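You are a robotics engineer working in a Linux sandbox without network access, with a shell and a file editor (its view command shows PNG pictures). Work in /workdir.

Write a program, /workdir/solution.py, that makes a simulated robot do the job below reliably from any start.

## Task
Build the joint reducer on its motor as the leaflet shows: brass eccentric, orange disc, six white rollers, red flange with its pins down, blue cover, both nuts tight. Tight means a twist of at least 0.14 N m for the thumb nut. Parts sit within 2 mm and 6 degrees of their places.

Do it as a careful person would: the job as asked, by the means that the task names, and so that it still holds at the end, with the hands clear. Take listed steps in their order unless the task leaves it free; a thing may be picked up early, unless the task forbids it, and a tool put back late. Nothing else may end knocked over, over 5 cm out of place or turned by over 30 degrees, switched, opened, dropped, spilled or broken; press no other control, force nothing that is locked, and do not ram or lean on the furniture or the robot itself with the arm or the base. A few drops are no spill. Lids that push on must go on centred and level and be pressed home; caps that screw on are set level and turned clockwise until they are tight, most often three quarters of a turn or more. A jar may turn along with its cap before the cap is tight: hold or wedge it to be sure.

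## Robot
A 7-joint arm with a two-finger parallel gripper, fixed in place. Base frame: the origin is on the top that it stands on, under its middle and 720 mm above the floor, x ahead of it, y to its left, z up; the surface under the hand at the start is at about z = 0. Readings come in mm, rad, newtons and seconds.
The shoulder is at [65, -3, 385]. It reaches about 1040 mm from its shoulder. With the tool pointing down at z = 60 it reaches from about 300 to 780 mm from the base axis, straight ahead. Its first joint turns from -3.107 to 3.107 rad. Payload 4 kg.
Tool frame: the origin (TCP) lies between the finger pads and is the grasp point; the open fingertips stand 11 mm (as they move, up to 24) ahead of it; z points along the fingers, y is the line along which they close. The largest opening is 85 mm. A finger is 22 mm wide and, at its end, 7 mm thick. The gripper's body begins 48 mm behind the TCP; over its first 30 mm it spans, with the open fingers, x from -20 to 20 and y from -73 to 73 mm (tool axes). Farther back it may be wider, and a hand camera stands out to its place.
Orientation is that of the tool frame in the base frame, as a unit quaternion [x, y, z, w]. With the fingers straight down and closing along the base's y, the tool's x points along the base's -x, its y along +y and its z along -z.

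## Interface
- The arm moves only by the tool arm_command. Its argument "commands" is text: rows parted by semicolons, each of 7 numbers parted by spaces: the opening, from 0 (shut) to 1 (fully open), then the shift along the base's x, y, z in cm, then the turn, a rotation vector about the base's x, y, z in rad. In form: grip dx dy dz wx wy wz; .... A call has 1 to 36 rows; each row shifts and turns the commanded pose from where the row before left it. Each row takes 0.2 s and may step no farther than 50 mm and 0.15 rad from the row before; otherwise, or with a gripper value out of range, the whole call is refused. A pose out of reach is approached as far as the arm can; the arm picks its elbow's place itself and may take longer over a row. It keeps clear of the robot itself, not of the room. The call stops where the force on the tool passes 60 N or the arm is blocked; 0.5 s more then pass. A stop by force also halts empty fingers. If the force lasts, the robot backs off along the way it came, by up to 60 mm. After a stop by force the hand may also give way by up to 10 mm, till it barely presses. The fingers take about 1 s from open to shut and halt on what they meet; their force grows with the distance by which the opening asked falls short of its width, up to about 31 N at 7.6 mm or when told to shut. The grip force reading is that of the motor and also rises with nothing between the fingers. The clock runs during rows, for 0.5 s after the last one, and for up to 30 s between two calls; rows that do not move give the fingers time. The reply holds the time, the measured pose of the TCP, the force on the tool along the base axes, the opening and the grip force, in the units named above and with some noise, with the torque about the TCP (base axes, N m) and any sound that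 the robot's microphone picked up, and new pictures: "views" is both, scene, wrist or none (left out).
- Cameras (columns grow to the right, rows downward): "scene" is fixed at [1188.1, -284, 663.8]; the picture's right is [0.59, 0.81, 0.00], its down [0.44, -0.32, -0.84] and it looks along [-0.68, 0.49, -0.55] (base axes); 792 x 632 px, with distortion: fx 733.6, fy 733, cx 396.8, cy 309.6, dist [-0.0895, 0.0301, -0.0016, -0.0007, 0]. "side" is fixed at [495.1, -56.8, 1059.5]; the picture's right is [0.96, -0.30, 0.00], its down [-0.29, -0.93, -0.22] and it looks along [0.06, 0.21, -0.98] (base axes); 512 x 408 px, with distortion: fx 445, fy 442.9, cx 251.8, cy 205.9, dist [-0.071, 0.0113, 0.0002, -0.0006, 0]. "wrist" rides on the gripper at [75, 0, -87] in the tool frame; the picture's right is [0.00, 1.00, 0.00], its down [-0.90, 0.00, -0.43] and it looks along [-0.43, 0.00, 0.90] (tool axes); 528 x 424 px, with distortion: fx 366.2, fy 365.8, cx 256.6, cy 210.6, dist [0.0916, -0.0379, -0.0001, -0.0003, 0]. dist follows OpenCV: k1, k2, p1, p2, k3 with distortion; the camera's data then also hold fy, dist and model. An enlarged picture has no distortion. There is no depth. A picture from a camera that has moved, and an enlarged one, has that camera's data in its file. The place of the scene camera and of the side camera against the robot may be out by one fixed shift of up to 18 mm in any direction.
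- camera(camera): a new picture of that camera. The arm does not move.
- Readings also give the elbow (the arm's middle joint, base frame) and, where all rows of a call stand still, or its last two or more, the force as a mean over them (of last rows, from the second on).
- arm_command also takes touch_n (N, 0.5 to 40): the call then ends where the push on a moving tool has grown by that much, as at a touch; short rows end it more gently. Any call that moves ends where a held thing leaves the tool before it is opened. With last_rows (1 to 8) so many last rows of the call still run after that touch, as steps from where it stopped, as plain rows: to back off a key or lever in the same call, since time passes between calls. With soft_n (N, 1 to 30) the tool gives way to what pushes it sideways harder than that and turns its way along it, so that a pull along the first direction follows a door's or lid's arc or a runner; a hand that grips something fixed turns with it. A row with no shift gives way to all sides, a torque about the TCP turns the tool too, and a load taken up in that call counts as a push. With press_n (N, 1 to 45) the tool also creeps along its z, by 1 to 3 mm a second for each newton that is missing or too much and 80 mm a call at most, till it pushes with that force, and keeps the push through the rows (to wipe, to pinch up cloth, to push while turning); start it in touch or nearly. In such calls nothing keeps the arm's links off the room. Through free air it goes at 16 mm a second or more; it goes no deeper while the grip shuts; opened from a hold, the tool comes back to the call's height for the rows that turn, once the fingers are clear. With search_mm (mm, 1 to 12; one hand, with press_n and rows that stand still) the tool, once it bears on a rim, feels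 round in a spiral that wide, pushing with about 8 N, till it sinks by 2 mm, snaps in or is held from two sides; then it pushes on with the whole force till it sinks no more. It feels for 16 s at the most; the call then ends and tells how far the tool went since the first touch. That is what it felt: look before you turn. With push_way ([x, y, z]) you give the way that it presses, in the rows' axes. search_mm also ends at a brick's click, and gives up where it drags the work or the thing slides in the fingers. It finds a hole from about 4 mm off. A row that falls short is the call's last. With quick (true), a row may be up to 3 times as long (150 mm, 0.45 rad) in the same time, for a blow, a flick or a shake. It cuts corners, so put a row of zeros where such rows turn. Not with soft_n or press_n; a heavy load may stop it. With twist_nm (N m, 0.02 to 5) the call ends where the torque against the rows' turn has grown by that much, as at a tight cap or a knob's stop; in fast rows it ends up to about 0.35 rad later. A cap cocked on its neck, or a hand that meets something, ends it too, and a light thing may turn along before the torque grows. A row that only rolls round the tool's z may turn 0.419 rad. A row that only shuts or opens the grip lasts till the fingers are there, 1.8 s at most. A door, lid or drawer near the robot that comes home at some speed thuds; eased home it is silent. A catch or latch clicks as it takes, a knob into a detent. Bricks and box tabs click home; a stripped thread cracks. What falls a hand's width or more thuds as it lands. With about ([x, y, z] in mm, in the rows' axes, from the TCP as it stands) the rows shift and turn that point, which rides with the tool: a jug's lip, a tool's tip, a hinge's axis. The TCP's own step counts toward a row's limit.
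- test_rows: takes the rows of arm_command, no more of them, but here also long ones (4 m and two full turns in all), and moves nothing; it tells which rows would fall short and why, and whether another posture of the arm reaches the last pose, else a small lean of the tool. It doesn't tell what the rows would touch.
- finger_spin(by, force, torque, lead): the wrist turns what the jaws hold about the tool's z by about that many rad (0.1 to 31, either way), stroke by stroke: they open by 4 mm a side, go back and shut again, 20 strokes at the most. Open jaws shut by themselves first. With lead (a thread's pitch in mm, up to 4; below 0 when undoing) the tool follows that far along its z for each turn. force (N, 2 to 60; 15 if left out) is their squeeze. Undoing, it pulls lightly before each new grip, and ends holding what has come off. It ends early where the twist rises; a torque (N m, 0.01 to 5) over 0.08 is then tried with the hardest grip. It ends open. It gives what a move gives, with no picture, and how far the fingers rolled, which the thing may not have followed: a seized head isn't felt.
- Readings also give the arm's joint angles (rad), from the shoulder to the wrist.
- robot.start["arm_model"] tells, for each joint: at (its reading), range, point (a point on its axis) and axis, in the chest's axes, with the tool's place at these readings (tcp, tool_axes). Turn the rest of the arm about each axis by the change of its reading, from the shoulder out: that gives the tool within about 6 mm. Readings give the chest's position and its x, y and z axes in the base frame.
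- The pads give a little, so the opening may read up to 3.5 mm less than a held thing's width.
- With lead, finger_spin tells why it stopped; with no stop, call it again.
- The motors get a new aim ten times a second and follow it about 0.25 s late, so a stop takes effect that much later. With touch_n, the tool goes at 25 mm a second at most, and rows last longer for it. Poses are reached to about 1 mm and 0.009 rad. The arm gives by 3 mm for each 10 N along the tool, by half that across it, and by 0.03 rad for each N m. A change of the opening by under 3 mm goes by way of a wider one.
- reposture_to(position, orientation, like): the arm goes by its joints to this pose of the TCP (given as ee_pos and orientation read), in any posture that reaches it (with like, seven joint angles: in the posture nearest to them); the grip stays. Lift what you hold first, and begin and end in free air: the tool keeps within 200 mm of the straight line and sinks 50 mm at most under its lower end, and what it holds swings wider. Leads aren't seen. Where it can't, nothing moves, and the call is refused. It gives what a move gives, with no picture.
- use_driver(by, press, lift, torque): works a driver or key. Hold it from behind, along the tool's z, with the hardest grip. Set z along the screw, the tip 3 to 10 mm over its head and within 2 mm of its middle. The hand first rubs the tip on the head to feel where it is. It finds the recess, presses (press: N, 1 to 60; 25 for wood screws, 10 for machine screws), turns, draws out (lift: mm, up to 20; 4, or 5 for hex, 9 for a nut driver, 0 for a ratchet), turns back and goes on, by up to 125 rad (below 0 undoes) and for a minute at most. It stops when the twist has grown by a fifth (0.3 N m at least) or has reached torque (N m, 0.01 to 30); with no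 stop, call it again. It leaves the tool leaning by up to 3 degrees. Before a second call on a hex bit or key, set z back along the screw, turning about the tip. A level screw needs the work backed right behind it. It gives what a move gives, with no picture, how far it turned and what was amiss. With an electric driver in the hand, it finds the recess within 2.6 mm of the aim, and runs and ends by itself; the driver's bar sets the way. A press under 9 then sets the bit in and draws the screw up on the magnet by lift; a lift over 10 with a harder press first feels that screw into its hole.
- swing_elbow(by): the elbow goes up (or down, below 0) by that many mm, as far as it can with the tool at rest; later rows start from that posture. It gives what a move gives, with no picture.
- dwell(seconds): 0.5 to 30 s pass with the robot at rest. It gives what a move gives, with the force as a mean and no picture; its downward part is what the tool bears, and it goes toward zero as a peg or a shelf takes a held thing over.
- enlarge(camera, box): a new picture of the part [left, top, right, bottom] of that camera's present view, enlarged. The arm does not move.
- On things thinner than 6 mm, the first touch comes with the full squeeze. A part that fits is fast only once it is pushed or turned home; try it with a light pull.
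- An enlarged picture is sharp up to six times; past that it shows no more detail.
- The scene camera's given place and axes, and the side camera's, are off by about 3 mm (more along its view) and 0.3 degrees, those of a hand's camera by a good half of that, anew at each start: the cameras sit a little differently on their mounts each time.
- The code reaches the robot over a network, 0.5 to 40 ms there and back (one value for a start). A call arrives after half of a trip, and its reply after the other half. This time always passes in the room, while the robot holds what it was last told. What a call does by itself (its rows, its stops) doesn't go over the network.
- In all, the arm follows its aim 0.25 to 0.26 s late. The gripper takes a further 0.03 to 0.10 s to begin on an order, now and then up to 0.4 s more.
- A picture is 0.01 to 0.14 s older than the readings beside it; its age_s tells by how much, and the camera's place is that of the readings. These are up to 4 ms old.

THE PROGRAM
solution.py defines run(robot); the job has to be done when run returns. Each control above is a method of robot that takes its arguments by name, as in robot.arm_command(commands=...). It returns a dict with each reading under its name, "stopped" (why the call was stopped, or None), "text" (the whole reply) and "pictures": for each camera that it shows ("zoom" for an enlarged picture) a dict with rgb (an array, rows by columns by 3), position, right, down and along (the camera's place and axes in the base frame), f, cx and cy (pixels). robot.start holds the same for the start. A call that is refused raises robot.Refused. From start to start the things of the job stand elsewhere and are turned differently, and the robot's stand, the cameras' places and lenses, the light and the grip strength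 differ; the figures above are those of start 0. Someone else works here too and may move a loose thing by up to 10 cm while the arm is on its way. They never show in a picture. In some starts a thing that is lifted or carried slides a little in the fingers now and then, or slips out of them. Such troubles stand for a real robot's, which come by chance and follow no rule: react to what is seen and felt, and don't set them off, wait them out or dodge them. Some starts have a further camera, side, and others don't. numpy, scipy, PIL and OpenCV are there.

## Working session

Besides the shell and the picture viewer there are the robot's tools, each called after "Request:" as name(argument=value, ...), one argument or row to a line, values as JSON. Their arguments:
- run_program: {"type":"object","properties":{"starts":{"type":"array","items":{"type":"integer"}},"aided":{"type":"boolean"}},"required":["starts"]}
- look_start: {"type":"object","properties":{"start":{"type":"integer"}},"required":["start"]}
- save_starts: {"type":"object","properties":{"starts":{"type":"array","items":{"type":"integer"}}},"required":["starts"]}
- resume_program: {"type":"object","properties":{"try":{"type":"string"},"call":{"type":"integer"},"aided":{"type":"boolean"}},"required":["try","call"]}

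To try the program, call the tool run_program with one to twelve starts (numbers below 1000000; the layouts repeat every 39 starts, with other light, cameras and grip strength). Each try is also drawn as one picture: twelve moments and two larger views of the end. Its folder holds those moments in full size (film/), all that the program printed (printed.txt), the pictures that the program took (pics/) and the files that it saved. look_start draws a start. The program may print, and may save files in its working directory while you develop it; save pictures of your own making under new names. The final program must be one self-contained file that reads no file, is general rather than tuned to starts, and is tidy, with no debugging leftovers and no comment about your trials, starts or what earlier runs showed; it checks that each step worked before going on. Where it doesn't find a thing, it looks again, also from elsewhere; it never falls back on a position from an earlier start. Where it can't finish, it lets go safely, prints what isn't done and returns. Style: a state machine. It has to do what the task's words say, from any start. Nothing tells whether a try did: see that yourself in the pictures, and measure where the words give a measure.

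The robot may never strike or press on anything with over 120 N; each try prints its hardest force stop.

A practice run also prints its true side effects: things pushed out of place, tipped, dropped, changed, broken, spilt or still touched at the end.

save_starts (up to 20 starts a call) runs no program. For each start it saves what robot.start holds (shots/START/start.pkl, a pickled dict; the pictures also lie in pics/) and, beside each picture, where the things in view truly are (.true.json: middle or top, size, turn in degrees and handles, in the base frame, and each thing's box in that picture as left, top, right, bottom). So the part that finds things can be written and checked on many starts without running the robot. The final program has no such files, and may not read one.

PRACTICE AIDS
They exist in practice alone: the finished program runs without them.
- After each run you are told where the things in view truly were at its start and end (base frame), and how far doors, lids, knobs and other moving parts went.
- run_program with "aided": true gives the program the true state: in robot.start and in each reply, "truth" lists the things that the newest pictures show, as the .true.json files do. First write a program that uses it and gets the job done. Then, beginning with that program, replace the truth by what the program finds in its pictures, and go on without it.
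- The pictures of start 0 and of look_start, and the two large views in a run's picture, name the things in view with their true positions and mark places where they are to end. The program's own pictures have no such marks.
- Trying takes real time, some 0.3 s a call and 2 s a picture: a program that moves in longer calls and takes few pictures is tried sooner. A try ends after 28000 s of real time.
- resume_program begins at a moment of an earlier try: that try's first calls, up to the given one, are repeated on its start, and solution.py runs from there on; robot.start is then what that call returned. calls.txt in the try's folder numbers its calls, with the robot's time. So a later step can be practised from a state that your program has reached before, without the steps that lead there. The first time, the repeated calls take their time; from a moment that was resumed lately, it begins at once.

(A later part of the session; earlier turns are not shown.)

Request:
run_program(
  starts=[287,284],
  aided=true,
)

```text
start 287: the program ran to its end; ended at 405 s after 333 calls; force stops 0; side effects: none; picture: runs/025_start287/film.png
truly, at the start (base frame, mm): brass eccentric middle [815.0, 425.0, 6.0], turned 157.0 degrees; lobed disc middle [687.0, 240.0, 22.0], turned 3.0 degrees; ring roller middle [364.0, 265.0, 19.0], turned 141.0 degrees; ring roller middle [326.0, 377.0, 10.0], turned -6.0 degrees; ring roller middle [315.0, 140.0, 10.0], turned 43.0 degrees; ring roller middle [433.0, 75.0, 10.0], turned 52.0 degrees; ring roller middle [472.0, 160.0, 10.0], turned -111.0 degrees; ring roller middle [484.0, 357.0, 10.0], turned -129.0 degrees; output flange middle [782.0, 125.0, 20.0], turned -148.0 degrees; reducer cover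 middle [784.0, 360.0, 9.0], turned 24.0 degrees; thumb nut middle [585.0, 315.0, 13.0], turned -166.0 degrees; thumb nut middle [627.0, 415.0, 13.0], turned -146.0 degrees; disc holder middle [682.0, 208.0, 11.0], turned -12.0 degrees; peg holder middle [360.0, 265.0, 8.0], turned 0.0 degrees
truly, at the end (base frame, mm): brass eccentric middle [528.0, 255.0, 78.0], turned 2.0 degrees; lobed disc middle [526.0, 255.0, 77.0], turned 2.0 degrees; ring roller middle [364.0, 265.0, 19.0], turned 141.0 degrees; ring roller middle [326.0, 377.0, 10.0], turned -6.0 degrees; ring roller middle [315.0, 140.0, 10.0], turned 43.0 degrees; ring roller middle [433.0, 75.0, 10.0], turned 52.0 degrees; ring roller middle [472.0, 160.0, 10.0], turned -111.0 degrees; ring roller middle [484.0, 357.0, 10.0], turned -129.0 degrees; output flange middle [782.0, 125.0, 20.0], turned -148.0 degrees; reducer cover middle [784.0, 360.0, 9.0], turned 24.0 degrees; thumb nut middle [585.0, 315.0, 13.0], turned -166.0 degrees; thumb nut middle [627.0, 415.0, 13.0], turned -146.0 degrees; disc holder middle [682.0, 208.0, 11.0], turned -12.0 degrees; peg holder middle [360.0, 265.0, 8.0], turned 0.0 degrees; reducer leaflet middle [465.0, 561.0, 133.0], turned -2.0 degrees
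Not done: roller, roller, roller, roller, roller, roller, flange, cover, nut, nut
calls 333 cpu 59

start 284: the program ran to its end; ended at 457 s after 360 calls; force stops 0; side effects: none; picture: runs/025_start284/film.png
truly, at the start (base frame, mm): brass eccentric middle [391.0, 496.0, 6.0], turned -22.0 degrees; lobed disc middle [383.0, 694.0, 22.0], turned 62.0 degrees; ring roller middle [279.0, 258.0, 10.0], turned -146.0 degrees; ring roller middle [294.0, 663.0, 10.0], turned 99.0 degrees; ring roller middle [190.0, 583.0, 10.0], turned -45.0 degrees; ring roller middle [284.0, 732.0, 10.0], turned 15.0 degrees; ring roller middle [168.0, 638.0, 10.0], turned -7.0 degrees; output flange middle [320.0, 441.0, 20.0], turned 20.0 degrees; reducer cover middle [511.0, 513.0, 9.0], turned 60.0 degrees; thumb nut middle [398.0, 425.0, 13.0], turned 149.0 degrees; thumb nut middle [126.0, 363.0, 22.0], turned -23.0 degrees; peg holder middle [112.0, 409.0, 8.0], turned 47.0 degrees; power connector middle [39.0, 308.0, 11.0], turned 40.0 degrees
truly, at the end (base frame, mm): brass eccentric middle [263.0, 553.0, 78.0], turned 49.0 degrees; lobed disc middle [262.0, 552.0, 77.0], turned 44.0 degrees; ring roller middle [279.0, 258.0, 10.0], turned -146.0 degrees; ring roller middle [294.0, 663.0, 10.0], turned 99.0 degrees; ring roller middle [190.0, 583.0, 10.0], turned -45.0 degrees; ring roller middle [284.0, 732.0, 10.0], turned 15.0 degrees; ring roller middle [168.0, 638.0, 10.0], turned -7.0 degrees; ring roller middle [167.0, 501.0, 10.0], turned 137.0 degrees; output flange middle [320.0, 441.0, 20.0], turned 20.0 degrees; reducer cover middle [511.0, 513.0, 9.0], turned 60.0 degrees; thumb nut middle [398.0, 425.0, 13.0], turned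 149.0 degrees; thumb nut middle [126.0, 363.0, 22.0], turned -23.0 degrees; disc holder middle [407.0, 674.0, 11.0], turned 47.0 degrees; peg holder middle [112.0, 409.0, 8.0], turned 47.0 degrees; reducer leaflet middle [87.0, 833.0, 133.0], turned 46.0 degrees
Not done: roller, roller, roller, roller, roller, roller, flange, cover, nut, nut
calls 360 cpu 66
```

```bash
cd /workdir; grep TRIM runs/025_*/log.txt; cat dev/x_trim.py
```

```text
runs/025_start284/log.txt:TRIM 2 1.5 -7 -9.0 disc -1.0 meas 0.1
runs/025_start284/log.txt:TRIM 2 2.5 7 8.0 disc 1.0 meas 0.1
runs/025_start284/log.txt:TRIM 2 3.5 -7 -6.0 disc -1.0 meas -0.2
runs/025_start284/log.txt:TRIM 4 1.5 7 7.0 disc 0.0 meas -0.4
runs/025_start284/log.txt:TRIM 4 2.5 -7 -7.0 disc 0.0 meas 1.5
runs/025_start284/log.txt:TRIM 4 3.5 7 7.0 disc 0.0 meas 0.2
runs/025_start284/log.txt:TRIM 7 1.5 -7 -2.0 disc 0.0 meas 0.5
runs/025_start284/log.txt:TRIM 7 2.5 -7 -5.0 disc 0.0 meas -0.8
runs/025_start284/log.txt:TRIM 7 3.5 7 7.0 disc 0.0 meas 0.2
runs/025_start284/log.txt:TRIM 2 1.5 -7 -5.0 disc 0.0 meas 0.6
runs/025_start284/log.txt:TRIM 2 2.5 7 6.0 disc 0.0 meas -0.2
runs/025_start284/log.txt:TRIM 2 3.5 -7 -6.0 disc 0.0 meas 1.2
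runs/025_start284/log.txt:TRIM 4 1.5 7 5.0 disc 0.0 meas 0.2
runs/025_start284/log.txt:TRIM 4 2.5 -7 -5.0 disc 0.0 meas 0.6
runs/025_start284/log.txt:TRIM 4 3.5 7 6.0 disc 0.0 meas -0.2
runs/025_start284/log.txt:TRIM 7 1.5 -7 -1.0 disc 1.0 meas 0.8
runs/025_start284/log.txt:TRIM 7 2.5 -7 -5.0 disc -1.0 meas 0.6
runs/025_start284/log.txt:TRIM 7 3.5 7 7.0 disc 0.0 meas -0.1
runs/025_start287/log.txt:TRIM 2 1.5 -7 -3.0 disc 0.0 meas -0.6
runs/025_start287/log.txt:TRIM 2 2.5 -7 -8.0 disc 0.0 meas -0.1
runs/025_start287/log.txt:TRIM 2 3.5 7 1.0 disc 0.0 meas 0.7
runs/025_start287/log.txt:TRIM 4 1.5 7 8.0 disc 1.0 meas 0.7
runs/025_start287/log.txt:TRIM 4 2.5 -7 -3.0 disc 0.0 meas 0.3
runs/025_start287/log.txt:TRIM 4 3.5 7 3.0 disc 0.0 meas 0.1
runs/025_start287/log.txt:TRIM 7 1.5 -7 0.0 disc 0.0 meas -0.5
runs/025_start287/log.txt:TRIM 7 2.5 -7 -4.0 disc 0.0 meas 0.1
runs/025_start287/log.txt:TRIM 7 3.5 7 4.0 disc 0.0 meas 0.1
runs/025_start287/log.txt:TRIM 2 1.5 -7 -6.0 disc 0.0 meas 1.0
runs/025_start287/log.txt:TRIM 2 2.5 7 5.0 disc 0.0 meas 0.5
runs/025_start287/log.txt:TRIM 2 3.5 -7 -7.0 disc 0.0 meas 0.1
runs/025_start287/log.txt:TRIM 4 1.5 7 7.0 disc 0.0 meas 0.5
runs/025_start287/log.txt:TRIM 4 2.5 -7 -5.0 disc 0.0 meas -0.8
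runs/025_start287/log.txt:TRIM 4 3.5 7 7.0 disc 0.0 meas -0.3
runs/025_start287/log.txt:TRIM 7 1.5 -7 -1.0 disc 0.0 meas 0.1
runs/025_start287/log.txt:TRIM 7 2.5 -7 -6.0 disc 0.0 meas -0.2
runs/025_start287/log.txt:TRIM 7 3.5 7 7.0 disc 1.0 meas 0.3
TRIM=[2,3]
_choose=Job.choose
def choose(self):
    if self.done<2: return _choose(self)
    def ty():
        T={t['name']:t['yaw'] for t in G['robot'].truth}; my=np.degrees(self.motor.pose.yaw)
        return wrap(T.get('brass eccentric',np.nan)+180-my,360),wrap(T.get('lobed disc',np.nan)+180-my,72)
    self.check_eccentric(); k=0
    for rep in range(2):
        for TRIM[0],TRIM[1] in product((2,4,7),(1.5,2.5,3.5)):
            a=ty(); self.trims=0; want=-7 if a[0]>0 else 7; self.twist=-np.radians(want); self.trim(); self.check_eccentric(); b=ty()
            log('TRIM',*TRIM,want,round(b[0]-a[0],1),'disc',round(b[1]-a[1],1),'meas',round(np.degrees(self.twist)-b[0],1))
    return self.park
choose.__name__='choose'; Job.choose=choose
```

```bash
cd /workdir; wc -l src/*.py; cat src/h_job.py
```

```text
  116 src/a_base.py
  155 src/b_arm.py
  284 src/c_shapes.py
  180 src/d_vision.py
  305 src/e_find.py
  175 src/f_bench.py
  188 src/g_plan.py
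  385 src/h_job.py
 1788 total


# ---------------------------------------------------------------- the job

@dataclass(frozen=True)
class Step:
    """A part's place over the motor's plate, the top of what it goes over, and how far it is then screwed down."""
    shape: Part
    place: tuple
    entry: float
    thread: float = 0.0


STEPS = (Step(ECCENTRIC, (-THROW, 0, 6), SHAFT_HEIGHT), Step(DISC, (-THROW, 0, 5), 12.0),
         *(Step(ROLLER, (*at, 10), PIN_HEIGHT if k % 3 else STUD_HEIGHT) for k, at in enumerate(circle_of(6, PIN_CIRCLE))),
         Step(FLANGE, (0, 0, 23), SHAFT_HEIGHT), Step(COVER, (0, 0, 29), 42.5),
         *(Step(NUT, (side * PIN_CIRCLE, 0, 39), STUD_HEIGHT, 6.0) for side in (1, -1)))
NUT_TORQUE, NUT_PITCH = 0.2, 1.0
ECCENTRIC_LEEWAY = np.radians(2.5)
MOST_SETBACKS, MOST_GRASPS, MOST_TRIMS = 30, 18, 6
SURVEYS = ((260, 440, 0.0), (230, 350, 0.5), (400, 440, 0.5))


class Job:
    """The states. Each is a method that does its work, checks it and returns the next state, or raises Trouble."""

    def __init__(self, robot):
        self.rig = Rig(robot)
        self.arm, self.bench, self.planner = self.rig.arm, self.rig.bench, Planner(self.rig)
        self.motor = self.sighting = self.part = self.stance = self.origin = self.retreat = self.lost = None
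        self.ready = self.for_seat = self.tight = self.dropped = False
        self.done = self.setbacks = self.grasps = self.surveys = self.misfits = self.trims = 0
        self.twist = np.inf

    @property
    def step(self):
        return STEPS[self.done]

    @property
    def seat(self):
        return self.motor.pose @ Pose(np.array(self.step.place) + PLATE_TOP * UP)

    # Finding things

    def start(self):
        self.rig.untwist()
        return self.find_motor

    def find_motor(self):
        """Looks down on the bench from above its near part, at one bearing after another."""
        rig = self.rig
        rig.floor = HIGH_FLOOR
        for bearing in (0.0, 0.5, -0.5, 1.0, -1.0, 1.5, -1.5):
            if rig.stand_off(at_height(self.arm.shoulder + 480 * flat(bearing), 0), 450, heading=bearing):
                for guess in motor_guesses(rig.look(), 2):
                    view = rig.look_at(guess + 50 * UP, 95)
                    self.sighting = view, fit_motor(view, guess)
                    if self.sighting[1].score > 0.5:
                        return self.measure_motor
        raise Trouble("the motor is nowhere to be seen")

    def measure_motor(self):
        """Looks at the motor from three sides, which also tells how the camera really sits on the hand."""
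        rig, (view, motor) = self.rig, self.sighting
        sightings, close_ups = [(view, motor.pose)], []
        shaft = at_height(motor.pose.p, PLATE_TOP + SHAFT_HEIGHT)
        rig.floor = 120.0
        for side in (0.0, 1.75, -1.75):
            if rig.stand_off(shaft, 185, -CAMERA_SLANT, self.arm.bearing(shaft) + side):
                view = rig.look_at(shaft - 15 * UP, 62)
                seen = refine(slide(motor, view, 10, 1.0), [view], (5, 5, 4, 0.01, 0.01, 0.05), reaches=(3, 2, 1.2, 0.8, 0.5, 0.4, 0.3))
                if seen.score > 0.45:
                    sightings.append((view, seen.pose))
                    close_ups.append(rig.look_at(shaft, 0))
        if len(close_ups) < 2:
            raise Trouble("the motor could not be measured")
        pose, rig.mount_error = calibrate(sightings)
        for view in close_ups:
            view.camera = view.stated @ rig.mount_error
        flats = [sum(refine(Thing(SHAFT_END, pose.turned(UP * half)), [view], (0.2, 0.2, 0, 0, 0, 0), reaches=(0.4, 0.3)).score
                     for view in close_ups) for half in (0, np.pi)]
        self.motor = Thing(MOTOR, pose.turned(UP * np.pi * np.argmax(flats)))
        self.bench.fixtures.append(self.motor)
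        return self.survey

    def survey(self):
        """Looks over the whole bench, each time from other places."""
        rig, bench, middle, views = self.rig, self.bench, self.motor.pose.p, []
        radius, distance, offset = SURVEYS[self.surveys % len(SURVEYS)]
        self.surveys += 1
        wall_known = any(thing.shape is LEAFLET for thing in bench.fixtures)
        radius, rig.floor = (radius, LOW_FLOOR) if wall_known else (min(radius, SURVEYS[0][0]), HIGH_FLOOR)
        for place in [middle, *(middle + radius * flat(self.arm.bearing(middle) + offset + k * TAU / 6) for k in range(6))]:
            if rig.stand_off(place, distance, heading=self.arm.bearing(place), without=bench.things()):
                views += rig.tiles()
        if not views:
            raise Trouble("the bench could not be looked over")
        bench.fixtures += find_fixtures(views, self.motor, bench.fixtures)
        bench.loose = [thing for thing in bench.loose if thing.shape is not CLUTTER or thing.refusals]
        bench.tint = bench_tint(views) if bench.tint is None else bench.tint
        bench.take_stock(views, missing=self.step.shape if self.surveys > 1 else None)
        bench.ground += bare_ground(views, bench.fixtures, [thing for thing in bench.loose if thing.shape is not CLUTTER], bench.tint)
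        rig.floor = LOW_FLOOR
        return self.choose

    def search(self):
        """Looks round the place where a part was lost."""
        bench, lost, before = self.bench, self.lost, self.bench.things()
        if self.rig.stand_off(at_height(lost.pose.p, 0), 330, without=before):
            bench.take_stock(self.rig.tiles(), missing=lost.shape)
        found = any(thing.shape is lost.shape and thing.score > 0.6 for thing in bench.things(*before))
        if not found and apart(lost.pose.p, self.motor.pose.p) < 130:
            return self.search_motor
        self.lost = None
        return self.choose

    def search_motor(self):
        """Looks whether the lost part lies on top of the motor."""
        shape, self.lost = self.lost.shape, None
        views = self.two_views(self.motor.pose @ (0, 0, PLATE_TOP + 20), 200, 64, self.bench.things())
        self.part = views and find_stray(shape, views, self.motor, self.bench.things(), self.bench.tint)
        if not self.part:
            return self.choose
        self.bench.loose.append(self.part)
        return self.inspect

    def two_views(self, place, distance, half, without):
        """Enlarged views of the place from above and from the side, as far as the camera can get them."""
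        return [self.rig.look_at(place, half) for slant, spread in ((-0.9, 0.2), (0.0, 0.9))
                if self.rig.stand_off(place, distance, slant, spread=spread, without=without)][::-1]

    def choose(self):
        if self.done == len(STEPS):
            return self.park
        if self.step.shape is FLANGE and abs(self.twist) > ECCENTRIC_LEEWAY and self.trims <= MOST_TRIMS:
            return self.check_eccentric
        parts = [thing for thing in self.bench.loose if thing.shape is self.step.shape]
        if not parts:
            self.setbacks += 3
            return self.survey if self.setbacks <= MOST_SETBACKS else self.give_up
        self.part = max(parts, key=lambda part: min(part.score, 0.62) + 0.25 * is_upright(part.pose) - 0.3 * part.refusals
                        - apart(part.pose.p, self.seat.p) / 1e4)
        return self.inspect

    def inspect(self):
        """Measures the part from close by, from the side and from above, and takes stock of its neighbours."""
        rig, bench, part, place = self.rig, self.bench, self.part, self.part.pose.p
        views = self.two_views(place, 170 + part.shape.size, part.shape.size + 24, [part])
        bench.loose.remove(part)
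        if not views:
            bench.loose.append(Thing(CLUTTER, Pose(at_height(place, 0))))
            raise Trouble("the camera cannot get a view of the part")
        seen = identify(PALE if part.shape in PALE else (part.shape,), place, views, bench.things(), 0.55)
        if not is_upright(part.pose) or place[2] > PLATE_TOP:
            seen = likeliest([seen, refine(part, views, (2, 2, 1.5, 0.15, 0.15, 0.15), bench.things())], 1)[0]
        if seen.score < 0.45:
            self.lost = part if is_upright(part.pose) and part.score > 0.55 else None
            if place[2] < PLATE_TOP and (seen.score > 0.33 or (seen.score > 0.2 and not self.lost)):
                bench.loose.append(Thing(CLUTTER, Pose(at_height(place, 0)), refusals=int(seen.score < 0.4)))
            raise Trouble(f"there is no {part.shape.name} where one was seen")
        self.part = replace(settled(seen, bench.fixtures), refusals=part.refusals)
        bench.loose.append(self.part)
        bench.take_stock([rig.look()], self.part)
        self.ready = seen.shape is self.step.shape
        if seen.shape is not part.shape:
            return self.choose
        return self.read_pins if self.ready and seen.shape is FLANGE and seen.pose.axis[2] > 0.95 else self.plan

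    def read_pins(self):
        """Looks under the flange's plate to see how its pins are turned; if they do not show, it must go elsewhere first."""
        rig, part = self.rig, self.part
        foot = part.pose @ (0, 0, -13)
        for side in (None, 1.5, -1.5):
            if rig.stand_off(foot, 190, -1.1, side and self.arm.bearing(foot) + side, 0.2, [part]):
                yaw = pins_turn(part, rig.look_at(foot, 26), self.bench.things(part))
                if yaw is not None:
                    part.pose = part.pose.turned(UP * (yaw - part.pose.yaw))
                    return self.plan
        self.ready = self.grasps >= 3
        return self.plan

    # Handling a part

    def plan(self):
        """Takes the part straight to its seat if it can, else to a better place first, else moves its neighbour."""
        part, planner = self.part, self.planner
        self.stance = planner.straight_grasp(part, self.seat) if self.ready else None
        self.for_seat = self.stance is not None
        self.stance = self.stance or planner.regrasp(part)
        if self.stance:
            return self.pick
        part.refusals += 1
        self.setbacks += 1
        near = [thing for thing in self.bench.loose if thing.shape is not CLUTTER and thing.refusals < part.refusals
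                and apart(thing.pose.p, part.pose.p) < thing.shape.size + 70]
        if not near or self.setbacks > MOST_SETBACKS:
            raise Trouble(f"the fingers cannot get at the {part.shape.name}")
        self.part = min(near, key=lambda thing: apart(thing.pose.p, part.pose.p) - thing.shape.size)
        return self.inspect

    def pick(self):
        rig, arm, part, stance = self.rig, self.arm, self.part, self.stance
        self.grasps += 1
        if self.grasps > MOST_GRASPS:
            return self.give_up
        self.planner.failed.append(stance.pose)
        arm.grip(stance.opening)
        rig.travel(stance.hover)
        view = rig.look_at(part.pose.p, part.shape.size + 20)
        seen = refine(part, [view], (1, 1, 0, 0, 0, 0), self.bench.things(part))
        if seen.shown > 3 * part.shape.size and (seen.score < 0.33 or apart(seen.pose.p, part.pose.p) > 2.5):
            raise Trouble(f"the {part.shape.name} has moved")
        self.retreat = stance.hover.p
        rig.approach(stance.pose)
        if abs(arm.grip(0) - stance.width) > 3.5:
            arm.grip(stance.opening)
            raise Trouble(f"the fingers did not get the {part.shape.name}")
        self.planner.failed.pop()
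        held = arm.pose.inverse() @ part.pose
        rig.held, arm.load_width = Thing(part.shape, held.shifted((0, 0 if part.shape.lobed else -held.p[1], 0))), arm.width
        self.bench.loose.remove(part)
        if self.for_seat and self.step.thread and apart(part.pose.p, self.seat.p) < 2:
            return self.screw
        self.origin = stance
        rig.feel_held(carried=False)
        self.back_out()
        return self.carry if self.for_seat else self.set_down

    def back_out(self):
        if self.retreat is not None:
            self.arm.move(Pose(self.retreat, self.arm.aim.R), 15.0)
            self.retreat = None

    def set_down(self):
        rig, arm = self.rig, self.arm
        stance = self.planner.setting_down(rig.held, arm.width) or self.origin
        place = stance.pose @ rig.held.pose
        rig.travel(stance.hover)
        rig.feel_held()
        goal = stance.pose.shifted(UP * (place.p[2] - (stance.pose @ rig.held.pose.p)[2]))
        self.retreat = stance.hover.p
        rig.approach(goal.shifted(3 * UP))
        arm.correct(goal.shifted(-3 * UP), 2.0, touch_n=3)
        self.part = toppled(Thing(rig.held.shape, arm.pose @ rig.held.pose))
        self.bench.loose.append(self.part)
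        self.planner.used_spots.append(self.part.pose.p)
        rig.release(stance.opening)
        self.back_out()
        return self.inspect if self.part.shape is self.step.shape else self.choose

    def carry(self):
        """Brings the part over its seat, and again if it has shifted in the fingers on the way."""
        rig = self.rig
        for _ in range(3):
            stance, before = self.planner.seating(rig.held, self.seat), rig.held.pose
            if not stance:
                break
            rig.travel(stance.hover)
            rig.feel_held()
            self.stance = replace(stance, pose=stance.pose @ before @ rig.held.pose.inverse())
            if np.linalg.norm(before.p - rig.held.pose.p) < 1.5 and angle_between(before.axis, rig.held.pose.axis) < 0.03:
                return self.insert
        return self.set_down

    def insert(self):
        """Lowers the part onto its seat, or onto its thread; where it catches, the hand feels for the hole."""
        rig, arm, step = self.rig, self.arm, self.step
        goal = self.stance.pose.shifted(UP * step.thread)
        self.retreat = self.stance.hover.p
        rig.approach(self.stance.pose.shifted(UP * (step.entry + 2 - step.place[2] - step.shape.surface[:, 2].min())))
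        arm.correct(goal.shifted(-2 * UP), 2.0 if step.thread else 4.0, touch_n=4 if step.thread else 8)
        for _ in range(2):
            if arm.pose.p[2] > goal.p[2] + 2:
                arm.press([STILL] * 3, press_n=12, search_mm=3)
        if arm.pose.p[2] > goal.p[2] + 2:
            self.misfits += 1
            raise Trouble(f"the {step.shape.name} does not go home")
        if step.thread:
            return self.screw
        rig.release(self.stance.opening)
        return self.verify

    def screw(self):
        """Turns the nut down until the twist rises to the tightening torque."""
        self.rig.held = None
        stops = (self.arm.spin(by=30, torque=NUT_TORQUE, lead=NUT_PITCH) for _ in range(6))
        self.tight = "rose to the torque" in next(filter(None, stops), "")
        return self.verify

    def verify(self):
        """Looks whether the part is on its seat, stuck above it, or gone."""
        rig, bench, step, seat = self.rig, self.bench, self.step, self.seat
        self.back_out()
        views, things = [rig.look_at(seat.p, step.shape.size + 24)], bench.things()
        slack = (0.7, 0.7, 1.0, 0, 0, 0.1 * (step.shape.fold < 24))
        seated, *raised = (refine(Thing(step.shape, seat.shifted(UP * up)), views, slack, things) for up in (0, *range(5, 32, 3)))
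        seen = best([seated] + [replace(thing, score=thing.score - 0.08) for thing in raised])
        if seen.score > 0.4 and seen.pose.p[2] < seat.p[2] + 3.5 and (self.tight or not step.thread):
            bench.fitted.append(Thing(step.shape, seat))
            self.done += 1
            self.setbacks = self.grasps = self.misfits = 0
            self.tight = False
            self.planner = Planner(rig)
            return self.choose
        if seen.score > 0.4:
            bench.loose.append(seen)
        else:
            self.lost = Thing(step.shape, seat)
        raise Trouble(f"the {step.shape.name} is not on its seat")

    def check_eccentric(self):
        """The eccentric has play on its shaft, so the disc and the rollers may have pushed it round."""
        rig, eccentric = self.rig, self.bench.fitted[0]
        self.trims += 1
        self.stance = self.planner.trimming(eccentric)
        if not self.stance:
            raise Trouble("the fingers cannot get at the eccentric")
        self.arm.grip(self.stance.opening)
        rig.travel(self.stance.hover)
        twist = eccentric_turn(eccentric, rig.look_at(eccentric.pose.p, 24), self.bench.things(eccentric))
        if twist is None:
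            self.planner.failed.append(self.stance.pose)
            return self.choose
        self.twist = twist
        return self.trim if abs(twist) > ECCENTRIC_LEEWAY and self.trims <= MOST_TRIMS else self.choose

    def trim(self):
        """With the fingertips on the disc, takes the eccentric lightly by its top and turns it back."""
        arm, stance, shaft = self.arm, self.stance, Pose(self.motor.pose.p)
        self.retreat = stance.hover.p
        self.rig.approach(stance.pose)
        arm.correct(stance.pose.shifted(-6 * UP), 1.0, touch_n=TRIM[0])
        arm.grip(stance.width - TRIM[1])
        arm.move(shaft.turned(-self.twist * UP) @ shaft.inverse() @ arm.aim)
        arm.grip(stance.opening)
        self.back_out()
        return self.check_eccentric

    # Troubles and endings

    def after(self, trouble):
        """The state that follows a trouble."""
        self.setbacks += 1
        self.dropped = isinstance(trouble, Dropped)
        if self.dropped:
            self.lost = Thing(self.rig.held.shape, self.arm.pose @ self.rig.held.pose)
            self.rig.held, self.arm.load_width = None, 0.0
        beyond = self.setbacks - MOST_SETBACKS
        return self.recover if beyond <= 0 else self.give_up if beyond <= 5 else None

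    def recover(self):
        if self.dropped and apart(self.lost.pose.p, self.seat.p) < 5:
            self.lost = None
            return self.verify
        self.back_out()
        if self.motor is None:
            return self.find_motor
        if self.rig.held:
            return self.carry if self.for_seat and self.misfits % 2 else self.set_down
        return self.choose if self.lost is None else self.search

    def give_up(self):
        self.setbacks = max(self.setbacks, MOST_SETBACKS + 1)
        self.back_out()
        if self.rig.held:
            self.set_down()
        return self.park

    def park(self):
        self.rig.travel(self.rig.neutral(Pose(at_height(self.arm.pose.p, 350))))
        return None


def run(robot):
    job = Job(robot)
    state = job.start
    while state:
        try:
            state = state()
        except (Trouble, robot.Refused) as trouble:
            state = job.after(trouble)
    if job.done < len(STEPS):
        print("Not done:", ", ".join(step.shape.name for step in STEPS[job.done:]))
    else:
        print("The reducer is built.")
```

```bash
cd /workdir; cat src/a_base.py src/b_arm.py src/f_bench.py
```

```text
"""Builds the joint reducer on its motor: eccentric, disc, six rollers, flange, cover, two thumb nuts.

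Lengths are in mm and angles in rad, in the robot's base frame unless said otherwise.
"""
from contextlib import suppress
from dataclasses import dataclass, field, replace
from functools import cached_property, lru_cache
from itertools import islice, product

import cv2
import numpy as np
from scipy import ndimage, optimize
from scipy.spatial.transform import Rotation

TAU = 2 * np.pi
UP = np.array([0.0, 0.0, 1.0])


class Trouble(Exception):
    """A step did not work out; the state machine decides what to do about it."""


class NoWay(Trouble):
    """The hand cannot be brought to a pose."""


class Dropped(Trouble):
    """The part has left the fingers."""


# ---------------------------------------------------------------- geometry

def unit(v):
    v = np.asarray(v, float)
    return v / np.maximum(np.linalg.norm(v, axis=-1, keepdims=True), 1e-9)


def wrap(angle, period=TAU):
    return (angle + period / 2) % period - period / 2


def turn(vector):
    return cv2.Rodrigues(np.asarray(vector, float))[0]


def turn_z(angle):
    return turn(UP * angle)


def turn_of(matrix):
    return Rotation.from_matrix(matrix).as_rotvec()


def flat(angle):
    """The level unit vector at this azimuth."""
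    return np.array([np.cos(angle), np.sin(angle), 0.0])


def azimuth(v):
    return np.arctan2(v[1], v[0])


def angle_between(a, b):
    return np.arctan2(np.linalg.norm(np.cross(a, b)), np.dot(a, b))


def swing(a, b):
    """The shortest turn, as a rotation vector, that takes direction a to b."""
    axis = np.cross(a, b)
    if np.linalg.norm(axis) < 1e-9:
        axis = np.cross(a, flat(1.0))
    return unit(axis) * angle_between(a, b)


def apart(a, b):
    """The level distance between two points."""
    return np.hypot(a[0] - b[0], a[1] - b[1])


def at_height(point, z):
    return np.array([point[0], point[1], z], float)


@dataclass(frozen=True)
class Pose:
    p: np.ndarray
    R: np.ndarray = field(default_factory=lambda: np.eye(3))

    def __matmul__(self, other):
        if isinstance(other, Pose):
            return Pose(self.p + self.R @ other.p, self.R @ other.R)
        return self.p + np.asarray(other, float) @ self.R.T

    def inverse(self):
        return Pose(-self.R.T @ self.p, self.R.T)

    def shifted(self, by):
        return Pose(self.p + by, self.R)

    def turned(self, vector):
        return Pose(self.p, turn(vector) @ self.R)

    @property
    def axis(self):
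        return self.R[:, 2]

    @property
    def yaw(self):
        """The turn about the vertical that is left once the z axis is swung to the vertical."""
        vertical = UP if self.axis[2] >= 0 else -UP
        return azimuth(turn(swing(self.axis, vertical)) @ self.R[:, 0])


def nudged(pose, change):
    """The pose after a small shift and turn, both in the base frame."""
    return Pose(pose.p + change[:3], turn(change[3:6]) @ pose.R)


# ---------------------------------------------------------------- arm

UPPER_ARM, FOREARM, HAND_LENGTH = 420.8, 314.4, 309.5
FULL_OPENING = 85.0
CAMERA_SLANT = 0.4447
CAMERA_IN_TOOL = Pose(np.array([75.0, 0.0, -87.0]), turn([0, -CAMERA_SLANT, 0]) @ turn_z(np.pi / 2))
STILL = (np.zeros(3), np.zeros(3))


def tool_turn(heading, lean=0.0):
    """Fingers down with the camera's side toward heading; lean swings the fingertips that way too."""
    return turn_z(heading) @ turn([0, -lean, 0]) @ np.diag([1.0, -1.0, -1.0])


def lean_and_heading(pose):
    lean = swing(-UP, pose.axis)
    return lean, azimuth(turn(-lean) @ pose.R[:, 0])


def stated_camera(picture):
    axes = np.column_stack([picture["right"], picture["down"], picture["along"]])
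    return Pose(np.array(picture["position"], float), Rotation.from_matrix(axes).as_matrix())


class Arm:
    """Moves the tool and keeps the latest readings, brought in line with the places given for the hand camera."""

    def __init__(self, robot):
        self.robot = robot
        self.bias = np.zeros(6)
        self.note(robot.start)
        true = stated_camera(robot.start["pictures"]["wrist"]) @ CAMERA_IN_TOOL.inverse()
        self.bias = np.concatenate([true.p - self.pose.p, turn_of(true.R @ self.pose.R.T)])
        self.note(robot.start)
        self.aim, self.lags = self.pose, []
        self.shoulder = np.array(robot.start["chest position"]) + at_height(robot.start["arm_model"]["point"][0], 0)
        self.opening, self.load_width = FULL_OPENING, 0.0

    def note(self, reply):
        read = Pose(np.array(reply["ee_pos"], float), Rotation.from_quat(reply["orientation"]).as_matrix())
        self.pose = nudged(read, self.bias)
        self.force = np.array(reply["force"], float)
        self.width = reply["gripper_width"]
        self.joints = np.array(reply["joint angles"])
        return reply

    def bearing(self, point):
        return azimuth(point - self.shoulder)

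    def posture(self, pose):
        """With the elbow up: the wrist's reach, the upper arm's tilt, the wrist's bend forward and aside, and its roll."""
        span = pose.p - HAND_LENGTH * pose.axis - self.shoulder
        reach = np.linalg.norm(span)
        at_wrist, at_shoulder = (np.arccos(np.clip((near ** 2 + reach ** 2 - far ** 2) / (2 * near * reach), -1, 1))
                                 for near, far in ((FOREARM, UPPER_ARM), (UPPER_ARM, FOREARM)))
        normal = flat(azimuth(span) + np.pi / 2)
        forearm = turn(normal * at_wrist) @ span / reach
        bend = swing(forearm, pose.axis)
        forward, aside = bend @ normal, np.cross(normal, bend) @ forearm
        hinge = unit(bend) if forward > 0.1 else normal
        roll = np.arctan2(np.cross(hinge, pose.R[:, 1]) @ pose.axis, -hinge @ pose.R[:, 1])
        return reach, angle_between(UP, span) - at_shoulder, forward, aside, roll

    def ease(self, pose):
        """How far a pose is from the arm's limits: 1 is comfortable, below 0 is to be avoided."""
        reach, tilt, forward, aside, roll = self.posture(pose)
        unbent = (forward - 0.12) / 0.4
        if reach > 620 and abs(aside) < 0.2 and forward > -0.4:
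            unbent = max(unbent, 0.3)
        return min(1.0, unbent, (729 - reach) / 30, (reach - 255) / 40, (tilt - 0.05) / 0.3, (1.95 - np.hypot(forward, aside)) / 0.2,
                   (apart(pose.p - HAND_LENGTH * pose.axis, self.shoulder) - 130) / 60, (2.7 - abs(roll)) / 0.5)

    def path(self, start, goal, step=45.0, arc=False):
        """Poses from start to goal, straight or in an arc round the base; the tool rolls the way its joint allows."""
        (lean, heading), (last_lean, last_heading) = lean_and_heading(start), lean_and_heading(goal)
        bearing, last_bearing = self.bearing(start.p), self.bearing(goal.p)
        sweep = wrap(last_bearing - bearing)
        roll = wrap(last_heading - heading)
        if abs(roll) > 0.5:
            roll = wrap(last_heading - last_bearing) - wrap(heading - bearing) + sweep
        radius, last_radius = apart(start.p, self.shoulder), apart(goal.p, self.shoulder)
        length = np.linalg.norm(goal.p - start.p) + arc * 0.3 * abs(sweep) * max(radius, last_radius)
        count = int(max(1, np.ceil(length / step), np.ceil((abs(roll) + np.linalg.norm(last_lean - lean)) / 0.14)))
        poses = []
        for t in np.arange(1, count + 1) / count:
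            point = start.p + t * (goal.p - start.p)
            if arc:
                point = at_height(self.shoulder + (radius + t * (last_radius - radius)) * flat(bearing + t * sweep), point[2])
            poses.append(Pose(point, turn(lean + t * (last_lean - lean)) @ tool_turn(heading + t * roll)))
        return poses

    def send(self, rows, **options):
        """Runs rows of (shift, turn) with the present opening; returns why they were stopped, or None."""
        grip = self.opening / FULL_OPENING
        text = "; ".join(" ".join(f"{x:.5f}" for x in (grip, *np.divide(shift, 10), *spin)) for shift, spin in rows)
        stopped = self.note(self.robot.arm_command(commands=text, **options))["stopped"]
        for shift, spin in rows:
            self.aim = self.aim.shifted(shift).turned(spin)
        if not stopped and self.off(self.aim, 4.0, 0.03):
            self.note(self.robot.dwell(seconds=1.0))
        if stopped or self.off(self.aim, 8.0, 0.06):
            self.aim, self.lags = self.pose, []
        else:
            far = np.linalg.norm(np.sum([shift for shift, _ in rows], axis=0)) > 70
            self.lags = [*([] if far else self.lags[-3:]), (*(self.aim.p - self.pose.p), *turn_of(self.aim.R @ self.pose.R.T))]
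        if self.width < 0.55 * self.load_width - 1:
            raise Dropped("the part slipped out of the fingers")
        return stopped

    def off(self, pose, distance, angle):
        return np.linalg.norm(pose.p - self.pose.p) > distance or np.linalg.norm(turn_of(pose.R @ self.pose.R.T)) > angle

    def follow(self, poses, **options):
        rows = [(b.p - a.p, turn_of(b.R @ a.R.T)) for a, b in zip([self.aim, *poses], poses)]
        for i in range(0, len(rows), 36):
            stopped = self.send(rows[i:i + 36], **options)
            if stopped:
                return stopped
        return None

    def move(self, goal, step=45.0, **options):
        return self.follow(self.path(self.aim, goal, step), **options)

    def correct(self, goal, step=10.0, **options):
        """Moves to the goal, allowing for how far the tool has lately stayed behind its aim."""
        return self.move(nudged(goal, np.mean(self.lags or [np.zeros(6)], axis=0)), step, **options)

    def press(self, rows, **options):
        """Runs rows while the tool pushes downward with a set force."""
        self.send(rows, push_way=[0, 0, -1], **options)
        self.aim, self.lags = self.pose, []

    def grip(self, opening):
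        self.opening, self.load_width = float(np.clip(opening, 0, FULL_OPENING)), 0.0
        self.send([STILL])
        return self.width

    def spin(self, **options):
        """Turns what the fingers hold, stroke by stroke, and lets go; returns why it stopped, or None."""
        self.load_width = 0.0
        reply = self.note(self.robot.finger_spin(**options))
        self.aim, self.lags, self.opening = self.pose, [], self.width
        return reply["stopped"]

    def twisted(self):
        """Whether the elbow or the wrist has swung out of the usual posture."""
        return self.joints[5] < -0.5 or np.any(abs(self.joints[[2, 4, 6]]) > (1.3, 2.0, 2.9))

    def reposture(self, pose):
        like = [self.bearing(pose.p), 0.8, 0.0, 1.5, 0.0, 0.8, 0.0]
        self.note(self.robot.reposture_to(position=pose.p.tolist(), like=like,
                                          orientation=Rotation.from_matrix(pose.R).as_quat().tolist()))
        self.aim, self.lags = self.pose, []


# ---------------------------------------------------------------- the bench, and moving over it

HIGH_FLOOR, LOW_FLOOR = 290.0, 42.0


class Bench:
    """What is known to stand on the bench."""

    def __init__(self):
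        self.fixtures = [Thing(PEDESTAL, Pose(np.zeros(3)))]
        self.loose = []
        self.fitted = []
        self.ground = []
        self.tint = None

    def things(self, *without):
        return [thing for thing in self.fixtures + self.loose + self.fitted if thing not in without]

    def take_stock(self, views, measured=None, missing=None):
        """Brings the list of loose things, but for one just measured, in line with what the views show."""
        for part in [thing for thing in self.loose if thing.shape is not CLUTTER and thing is not measured]:
            showing = [view for view in views if view.shows(part.pose.p, 22 * view.scale(part.pose.p))]
            if showing:
                seen = refine(part, showing, (1.5, 1.5, 0, 0, 0, 0), in_the_way(part.pose.p, showing, self.things(part)))
                if seen.score > max(0.55, part.score - 0.1):
                    part.pose = seen.pose
                elif seen.score < 0.3 and seen.shown > 4 * part.shape.size:
                    self.loose.remove(part)
        self.loose += find_parts(views, self.things(), self.tint, missing)

    def clearance(self, points, margins=0.0, without=(), floor=0.0):
        """How much room the points have beyond their margins, up to 30 mm."""
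        room = np.minimum(points[..., 2] - floor, 40.0)
        for thing in self.things(*without):
            room = np.minimum(room, thing.distance(points, 40.0))
        return min(30.0, np.min(room - margins))


class Rig:
    """The arm and its camera over the bench."""

    def __init__(self, robot):
        self.robot, self.arm, self.bench = robot, Arm(robot), Bench()
        self.lens = robot.start["pictures"]["wrist"]
        self.mount_error = Pose(np.zeros(3))
        self.held = None
        self.floor = HIGH_FLOOR

    def room(self, pose, opening=None, held=None, **options):
        """The clearance of the hand at this pose, with a thing that it holds (posed in the tool's frame)."""
        points, margins = hand_points(round(self.arm.width if opening is None else opening))
        if held:
            points = np.vstack([points, held.pose @ held.shape.surface])
            margins = np.concatenate([margins, np.zeros(len(held.shape.surface))])
        return self.bench.clearance(pose @ points, margins, **options)

    def free(self, pose):
        return self.room(pose, held=self.held, floor=self.floor)

    def route(self, goal):
        """The lowest easy way to the goal that keeps clear of everything, as poses."""
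        arm, start = self.arm, self.arm.aim
        room, ease = min(13.0, self.free(start), self.free(goal)) - 1, min(0.15, arm.ease(start), arm.ease(goal)) - 0.1
        top = max(start.p[2], goal.p[2])
        levels = (None, *(z for z in (top, 100, 135, 170, 220, 280, 340) if z >= top))
        for (room, ease), level, upright in product(((room, ease), (min(room, 0.4 * room), ease - 0.2)), levels, (False, True)):
            ends = [Pose(at_height(pose.p, level or pose.p[2]), pose.R) for pose in (start, goal)]
            stops = [start, ends[0], *([self.neutral(pose) for pose in ends] if upright else []), ends[1], goal]
            poses = [pose for a, b in zip(stops, stops[1:]) if a is start or np.abs(a.p - b.p).max() + np.abs(a.R - b.R).max() > 1e-3
                     for pose in arm.path(a, b, arc=True)]
            if all(arm.ease(pose) >= ease for pose in poses) and all(self.free(pose) >= room for pose in self.dense(poses)):
                return poses
        raise NoWay("there is no free way for the hand")

    def dense(self, poses):
        return [pose for a, b in zip([self.arm.aim, *poses], poses) for pose in self.arm.path(a, b, 24.0)]

    def neutral(self, pose):
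        """An easy pose near this one, with the fingers straight down."""
        bearing, radius = self.arm.bearing(pose.p), np.clip(apart(pose.p, self.arm.shoulder), 430, 620)
        return Pose(at_height(self.arm.shoulder + radius * flat(bearing), pose.p[2]), tool_turn(bearing))

    def untwist(self):
        """Brings the arm back to its usual posture, high above everything."""
        self.arm.move(Pose(at_height(self.arm.pose.p, max(self.arm.pose.p[2], 380)), self.arm.pose.R))
        self.arm.reposture(self.neutral(self.arm.pose))

    def travel(self, goal):
        for attempt in range(4):
            self.arm.follow(self.route(goal))
            arrived = not self.arm.off(goal, 8.0, 0.06)
            if self.arm.twisted() or (attempt and not arrived):
                self.untwist()
            elif arrived:
                return
        raise Trouble("the arm does not get where it is sent")

    def stand_off(self, target, distance, slant=0.0, heading=None, spread=0.9, without=()):
        """Moves the camera to look at the target, as nearly as it can at that slant and heading; tells if it could."""
        arm, options = self.arm, []
        wanted = lean_and_heading(arm.aim)[1] if heading is None else heading
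        for side, off in product(arm.bearing(target) + np.arange(-2.0, 2.1, 0.25), np.arange(-spread, spread + 0.01, 0.1)):
            tool = tool_turn(side, CAMERA_SLANT + slant + off)
            pose = Pose(target - tool @ (CAMERA_IN_TOOL @ (UP * distance)), tool)
            ease = arm.ease(pose)
            if ease > 0.1:
                options.append((abs(off) + (0.1 if heading is None else 0.6) * abs(wrap(side - wanted)) - 0.5 * ease, pose))
        poses = (pose for _, pose in sorted(options, key=lambda option: option[0]) if self.room(pose, FULL_OPENING, floor=self.floor) > 8
                 and self.bench.clearance(np.linspace(target, pose @ CAMERA_IN_TOOL.p, 40)[4:], without=without) > 3)
        for pose in islice(poses, 4):
            with suppress(NoWay):
                self.travel(pose)
                if arm.opening < FULL_OPENING:
                    arm.grip(FULL_OPENING)
                return True
        return False

    def approach(self, goal):
        """Goes the last stretch to the goal gently, and corrects what the arm is off by."""
        arm = self.arm
        way = arm.aim.p - goal.p
        for rest in (14.0, 0.0):
            if arm.correct(goal.shifted(unit(way) * min(rest, np.linalg.norm(way))), 5.0, touch_n=6):
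                raise Trouble("the hand met something")
        for _ in range(3):
            if apart(arm.pose.p, goal.p) > 0.5 or arm.off(goal, 1.0, 0.012):
                arm.correct(goal, touch_n=6)

    def release(self, opening):
        self.held = None
        self.arm.grip(opening)

    def feel_held(self, carried=True):
        """Measures how the part sits between the fingers: off their middle when just gripped, slid or tipped when carried."""
        shape, pose = self.held.shape, self.held.pose
        view = self.look_at(self.arm.pose @ pose.p, shape.size + 14)
        tool, spin = view.blinds[0].pose, 0.03 * (shape.fold < 24)
        if carried:
            frame = turn(swing(tool.axis, -UP)) @ tool.R
            guesses = [nudged(tool @ pose, np.array([0, 0, -slid, *(tipped * tool.R[:, 1])]))
                       for slid, tipped in product((0, 2, 4, 6, 9), (0, -0.15, 0.15))]
            fits = [refine(Thing(shape, guess), [view], (0.15, 0.3, 1.5, 0.005, 0.04, spin), frame=frame) for guess in guesses]
            seen = best([fits[0]] + [replace(fit, score=fit.score - 0.05) for fit in fits[1:]])
        else:
            seen = refine(Thing(shape, tool @ pose), [view], (1.0, 0.5, 0.2, 0.005, 0.01, spin), frame=tool.R)
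        self.held = Thing(shape, tool.inverse() @ seen.pose, seen.score)
        return view

    def view(self, picture):
        tool = stated_camera(picture) @ CAMERA_IN_TOOL.inverse()
        return View(picture, self.mount_error, [Thing(hand_shape(round(self.arm.width)), tool)])

    def look(self):
        return self.view(self.robot.camera(camera="wrist")["pictures"]["wrist"])

    def zoom(self, middle, half):
        """An enlarged view round this pixel, reaching half pixels up and down."""
        size = np.array(self.lens["rgb"].shape[1::-1])
        half = np.clip(half, size[1] / 12, size[1] / 2 - 1) * size / size[1]
        middle = np.clip(middle, half, size - half)
        box = [int(x) for x in (*(middle - half), *(middle + half))]
        return self.view(self.robot.enlarge(camera="wrist", box=box)["pictures"]["zoom"])

    def look_at(self, point, half):
        """An enlarged view that shows at least half mm round the point."""
        local = (self.arm.pose @ CAMERA_IN_TOOL).inverse() @ point
        scale = self.lens["f"] / max(local[2], 1.0)
        return self.zoom((self.lens["cx"], self.lens["cy"]) + scale * local[:2], scale * half)

    def tiles(self):
        """Three enlarged views that together show all that the open fingers leave free."""
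        size = np.array(self.lens["rgb"].shape[1::-1])
        return [self.zoom(size * middle, 0.28 * size[1]) for middle in ((0.28, 0.3), (0.72, 0.3), (0.5, 0.72))]
```

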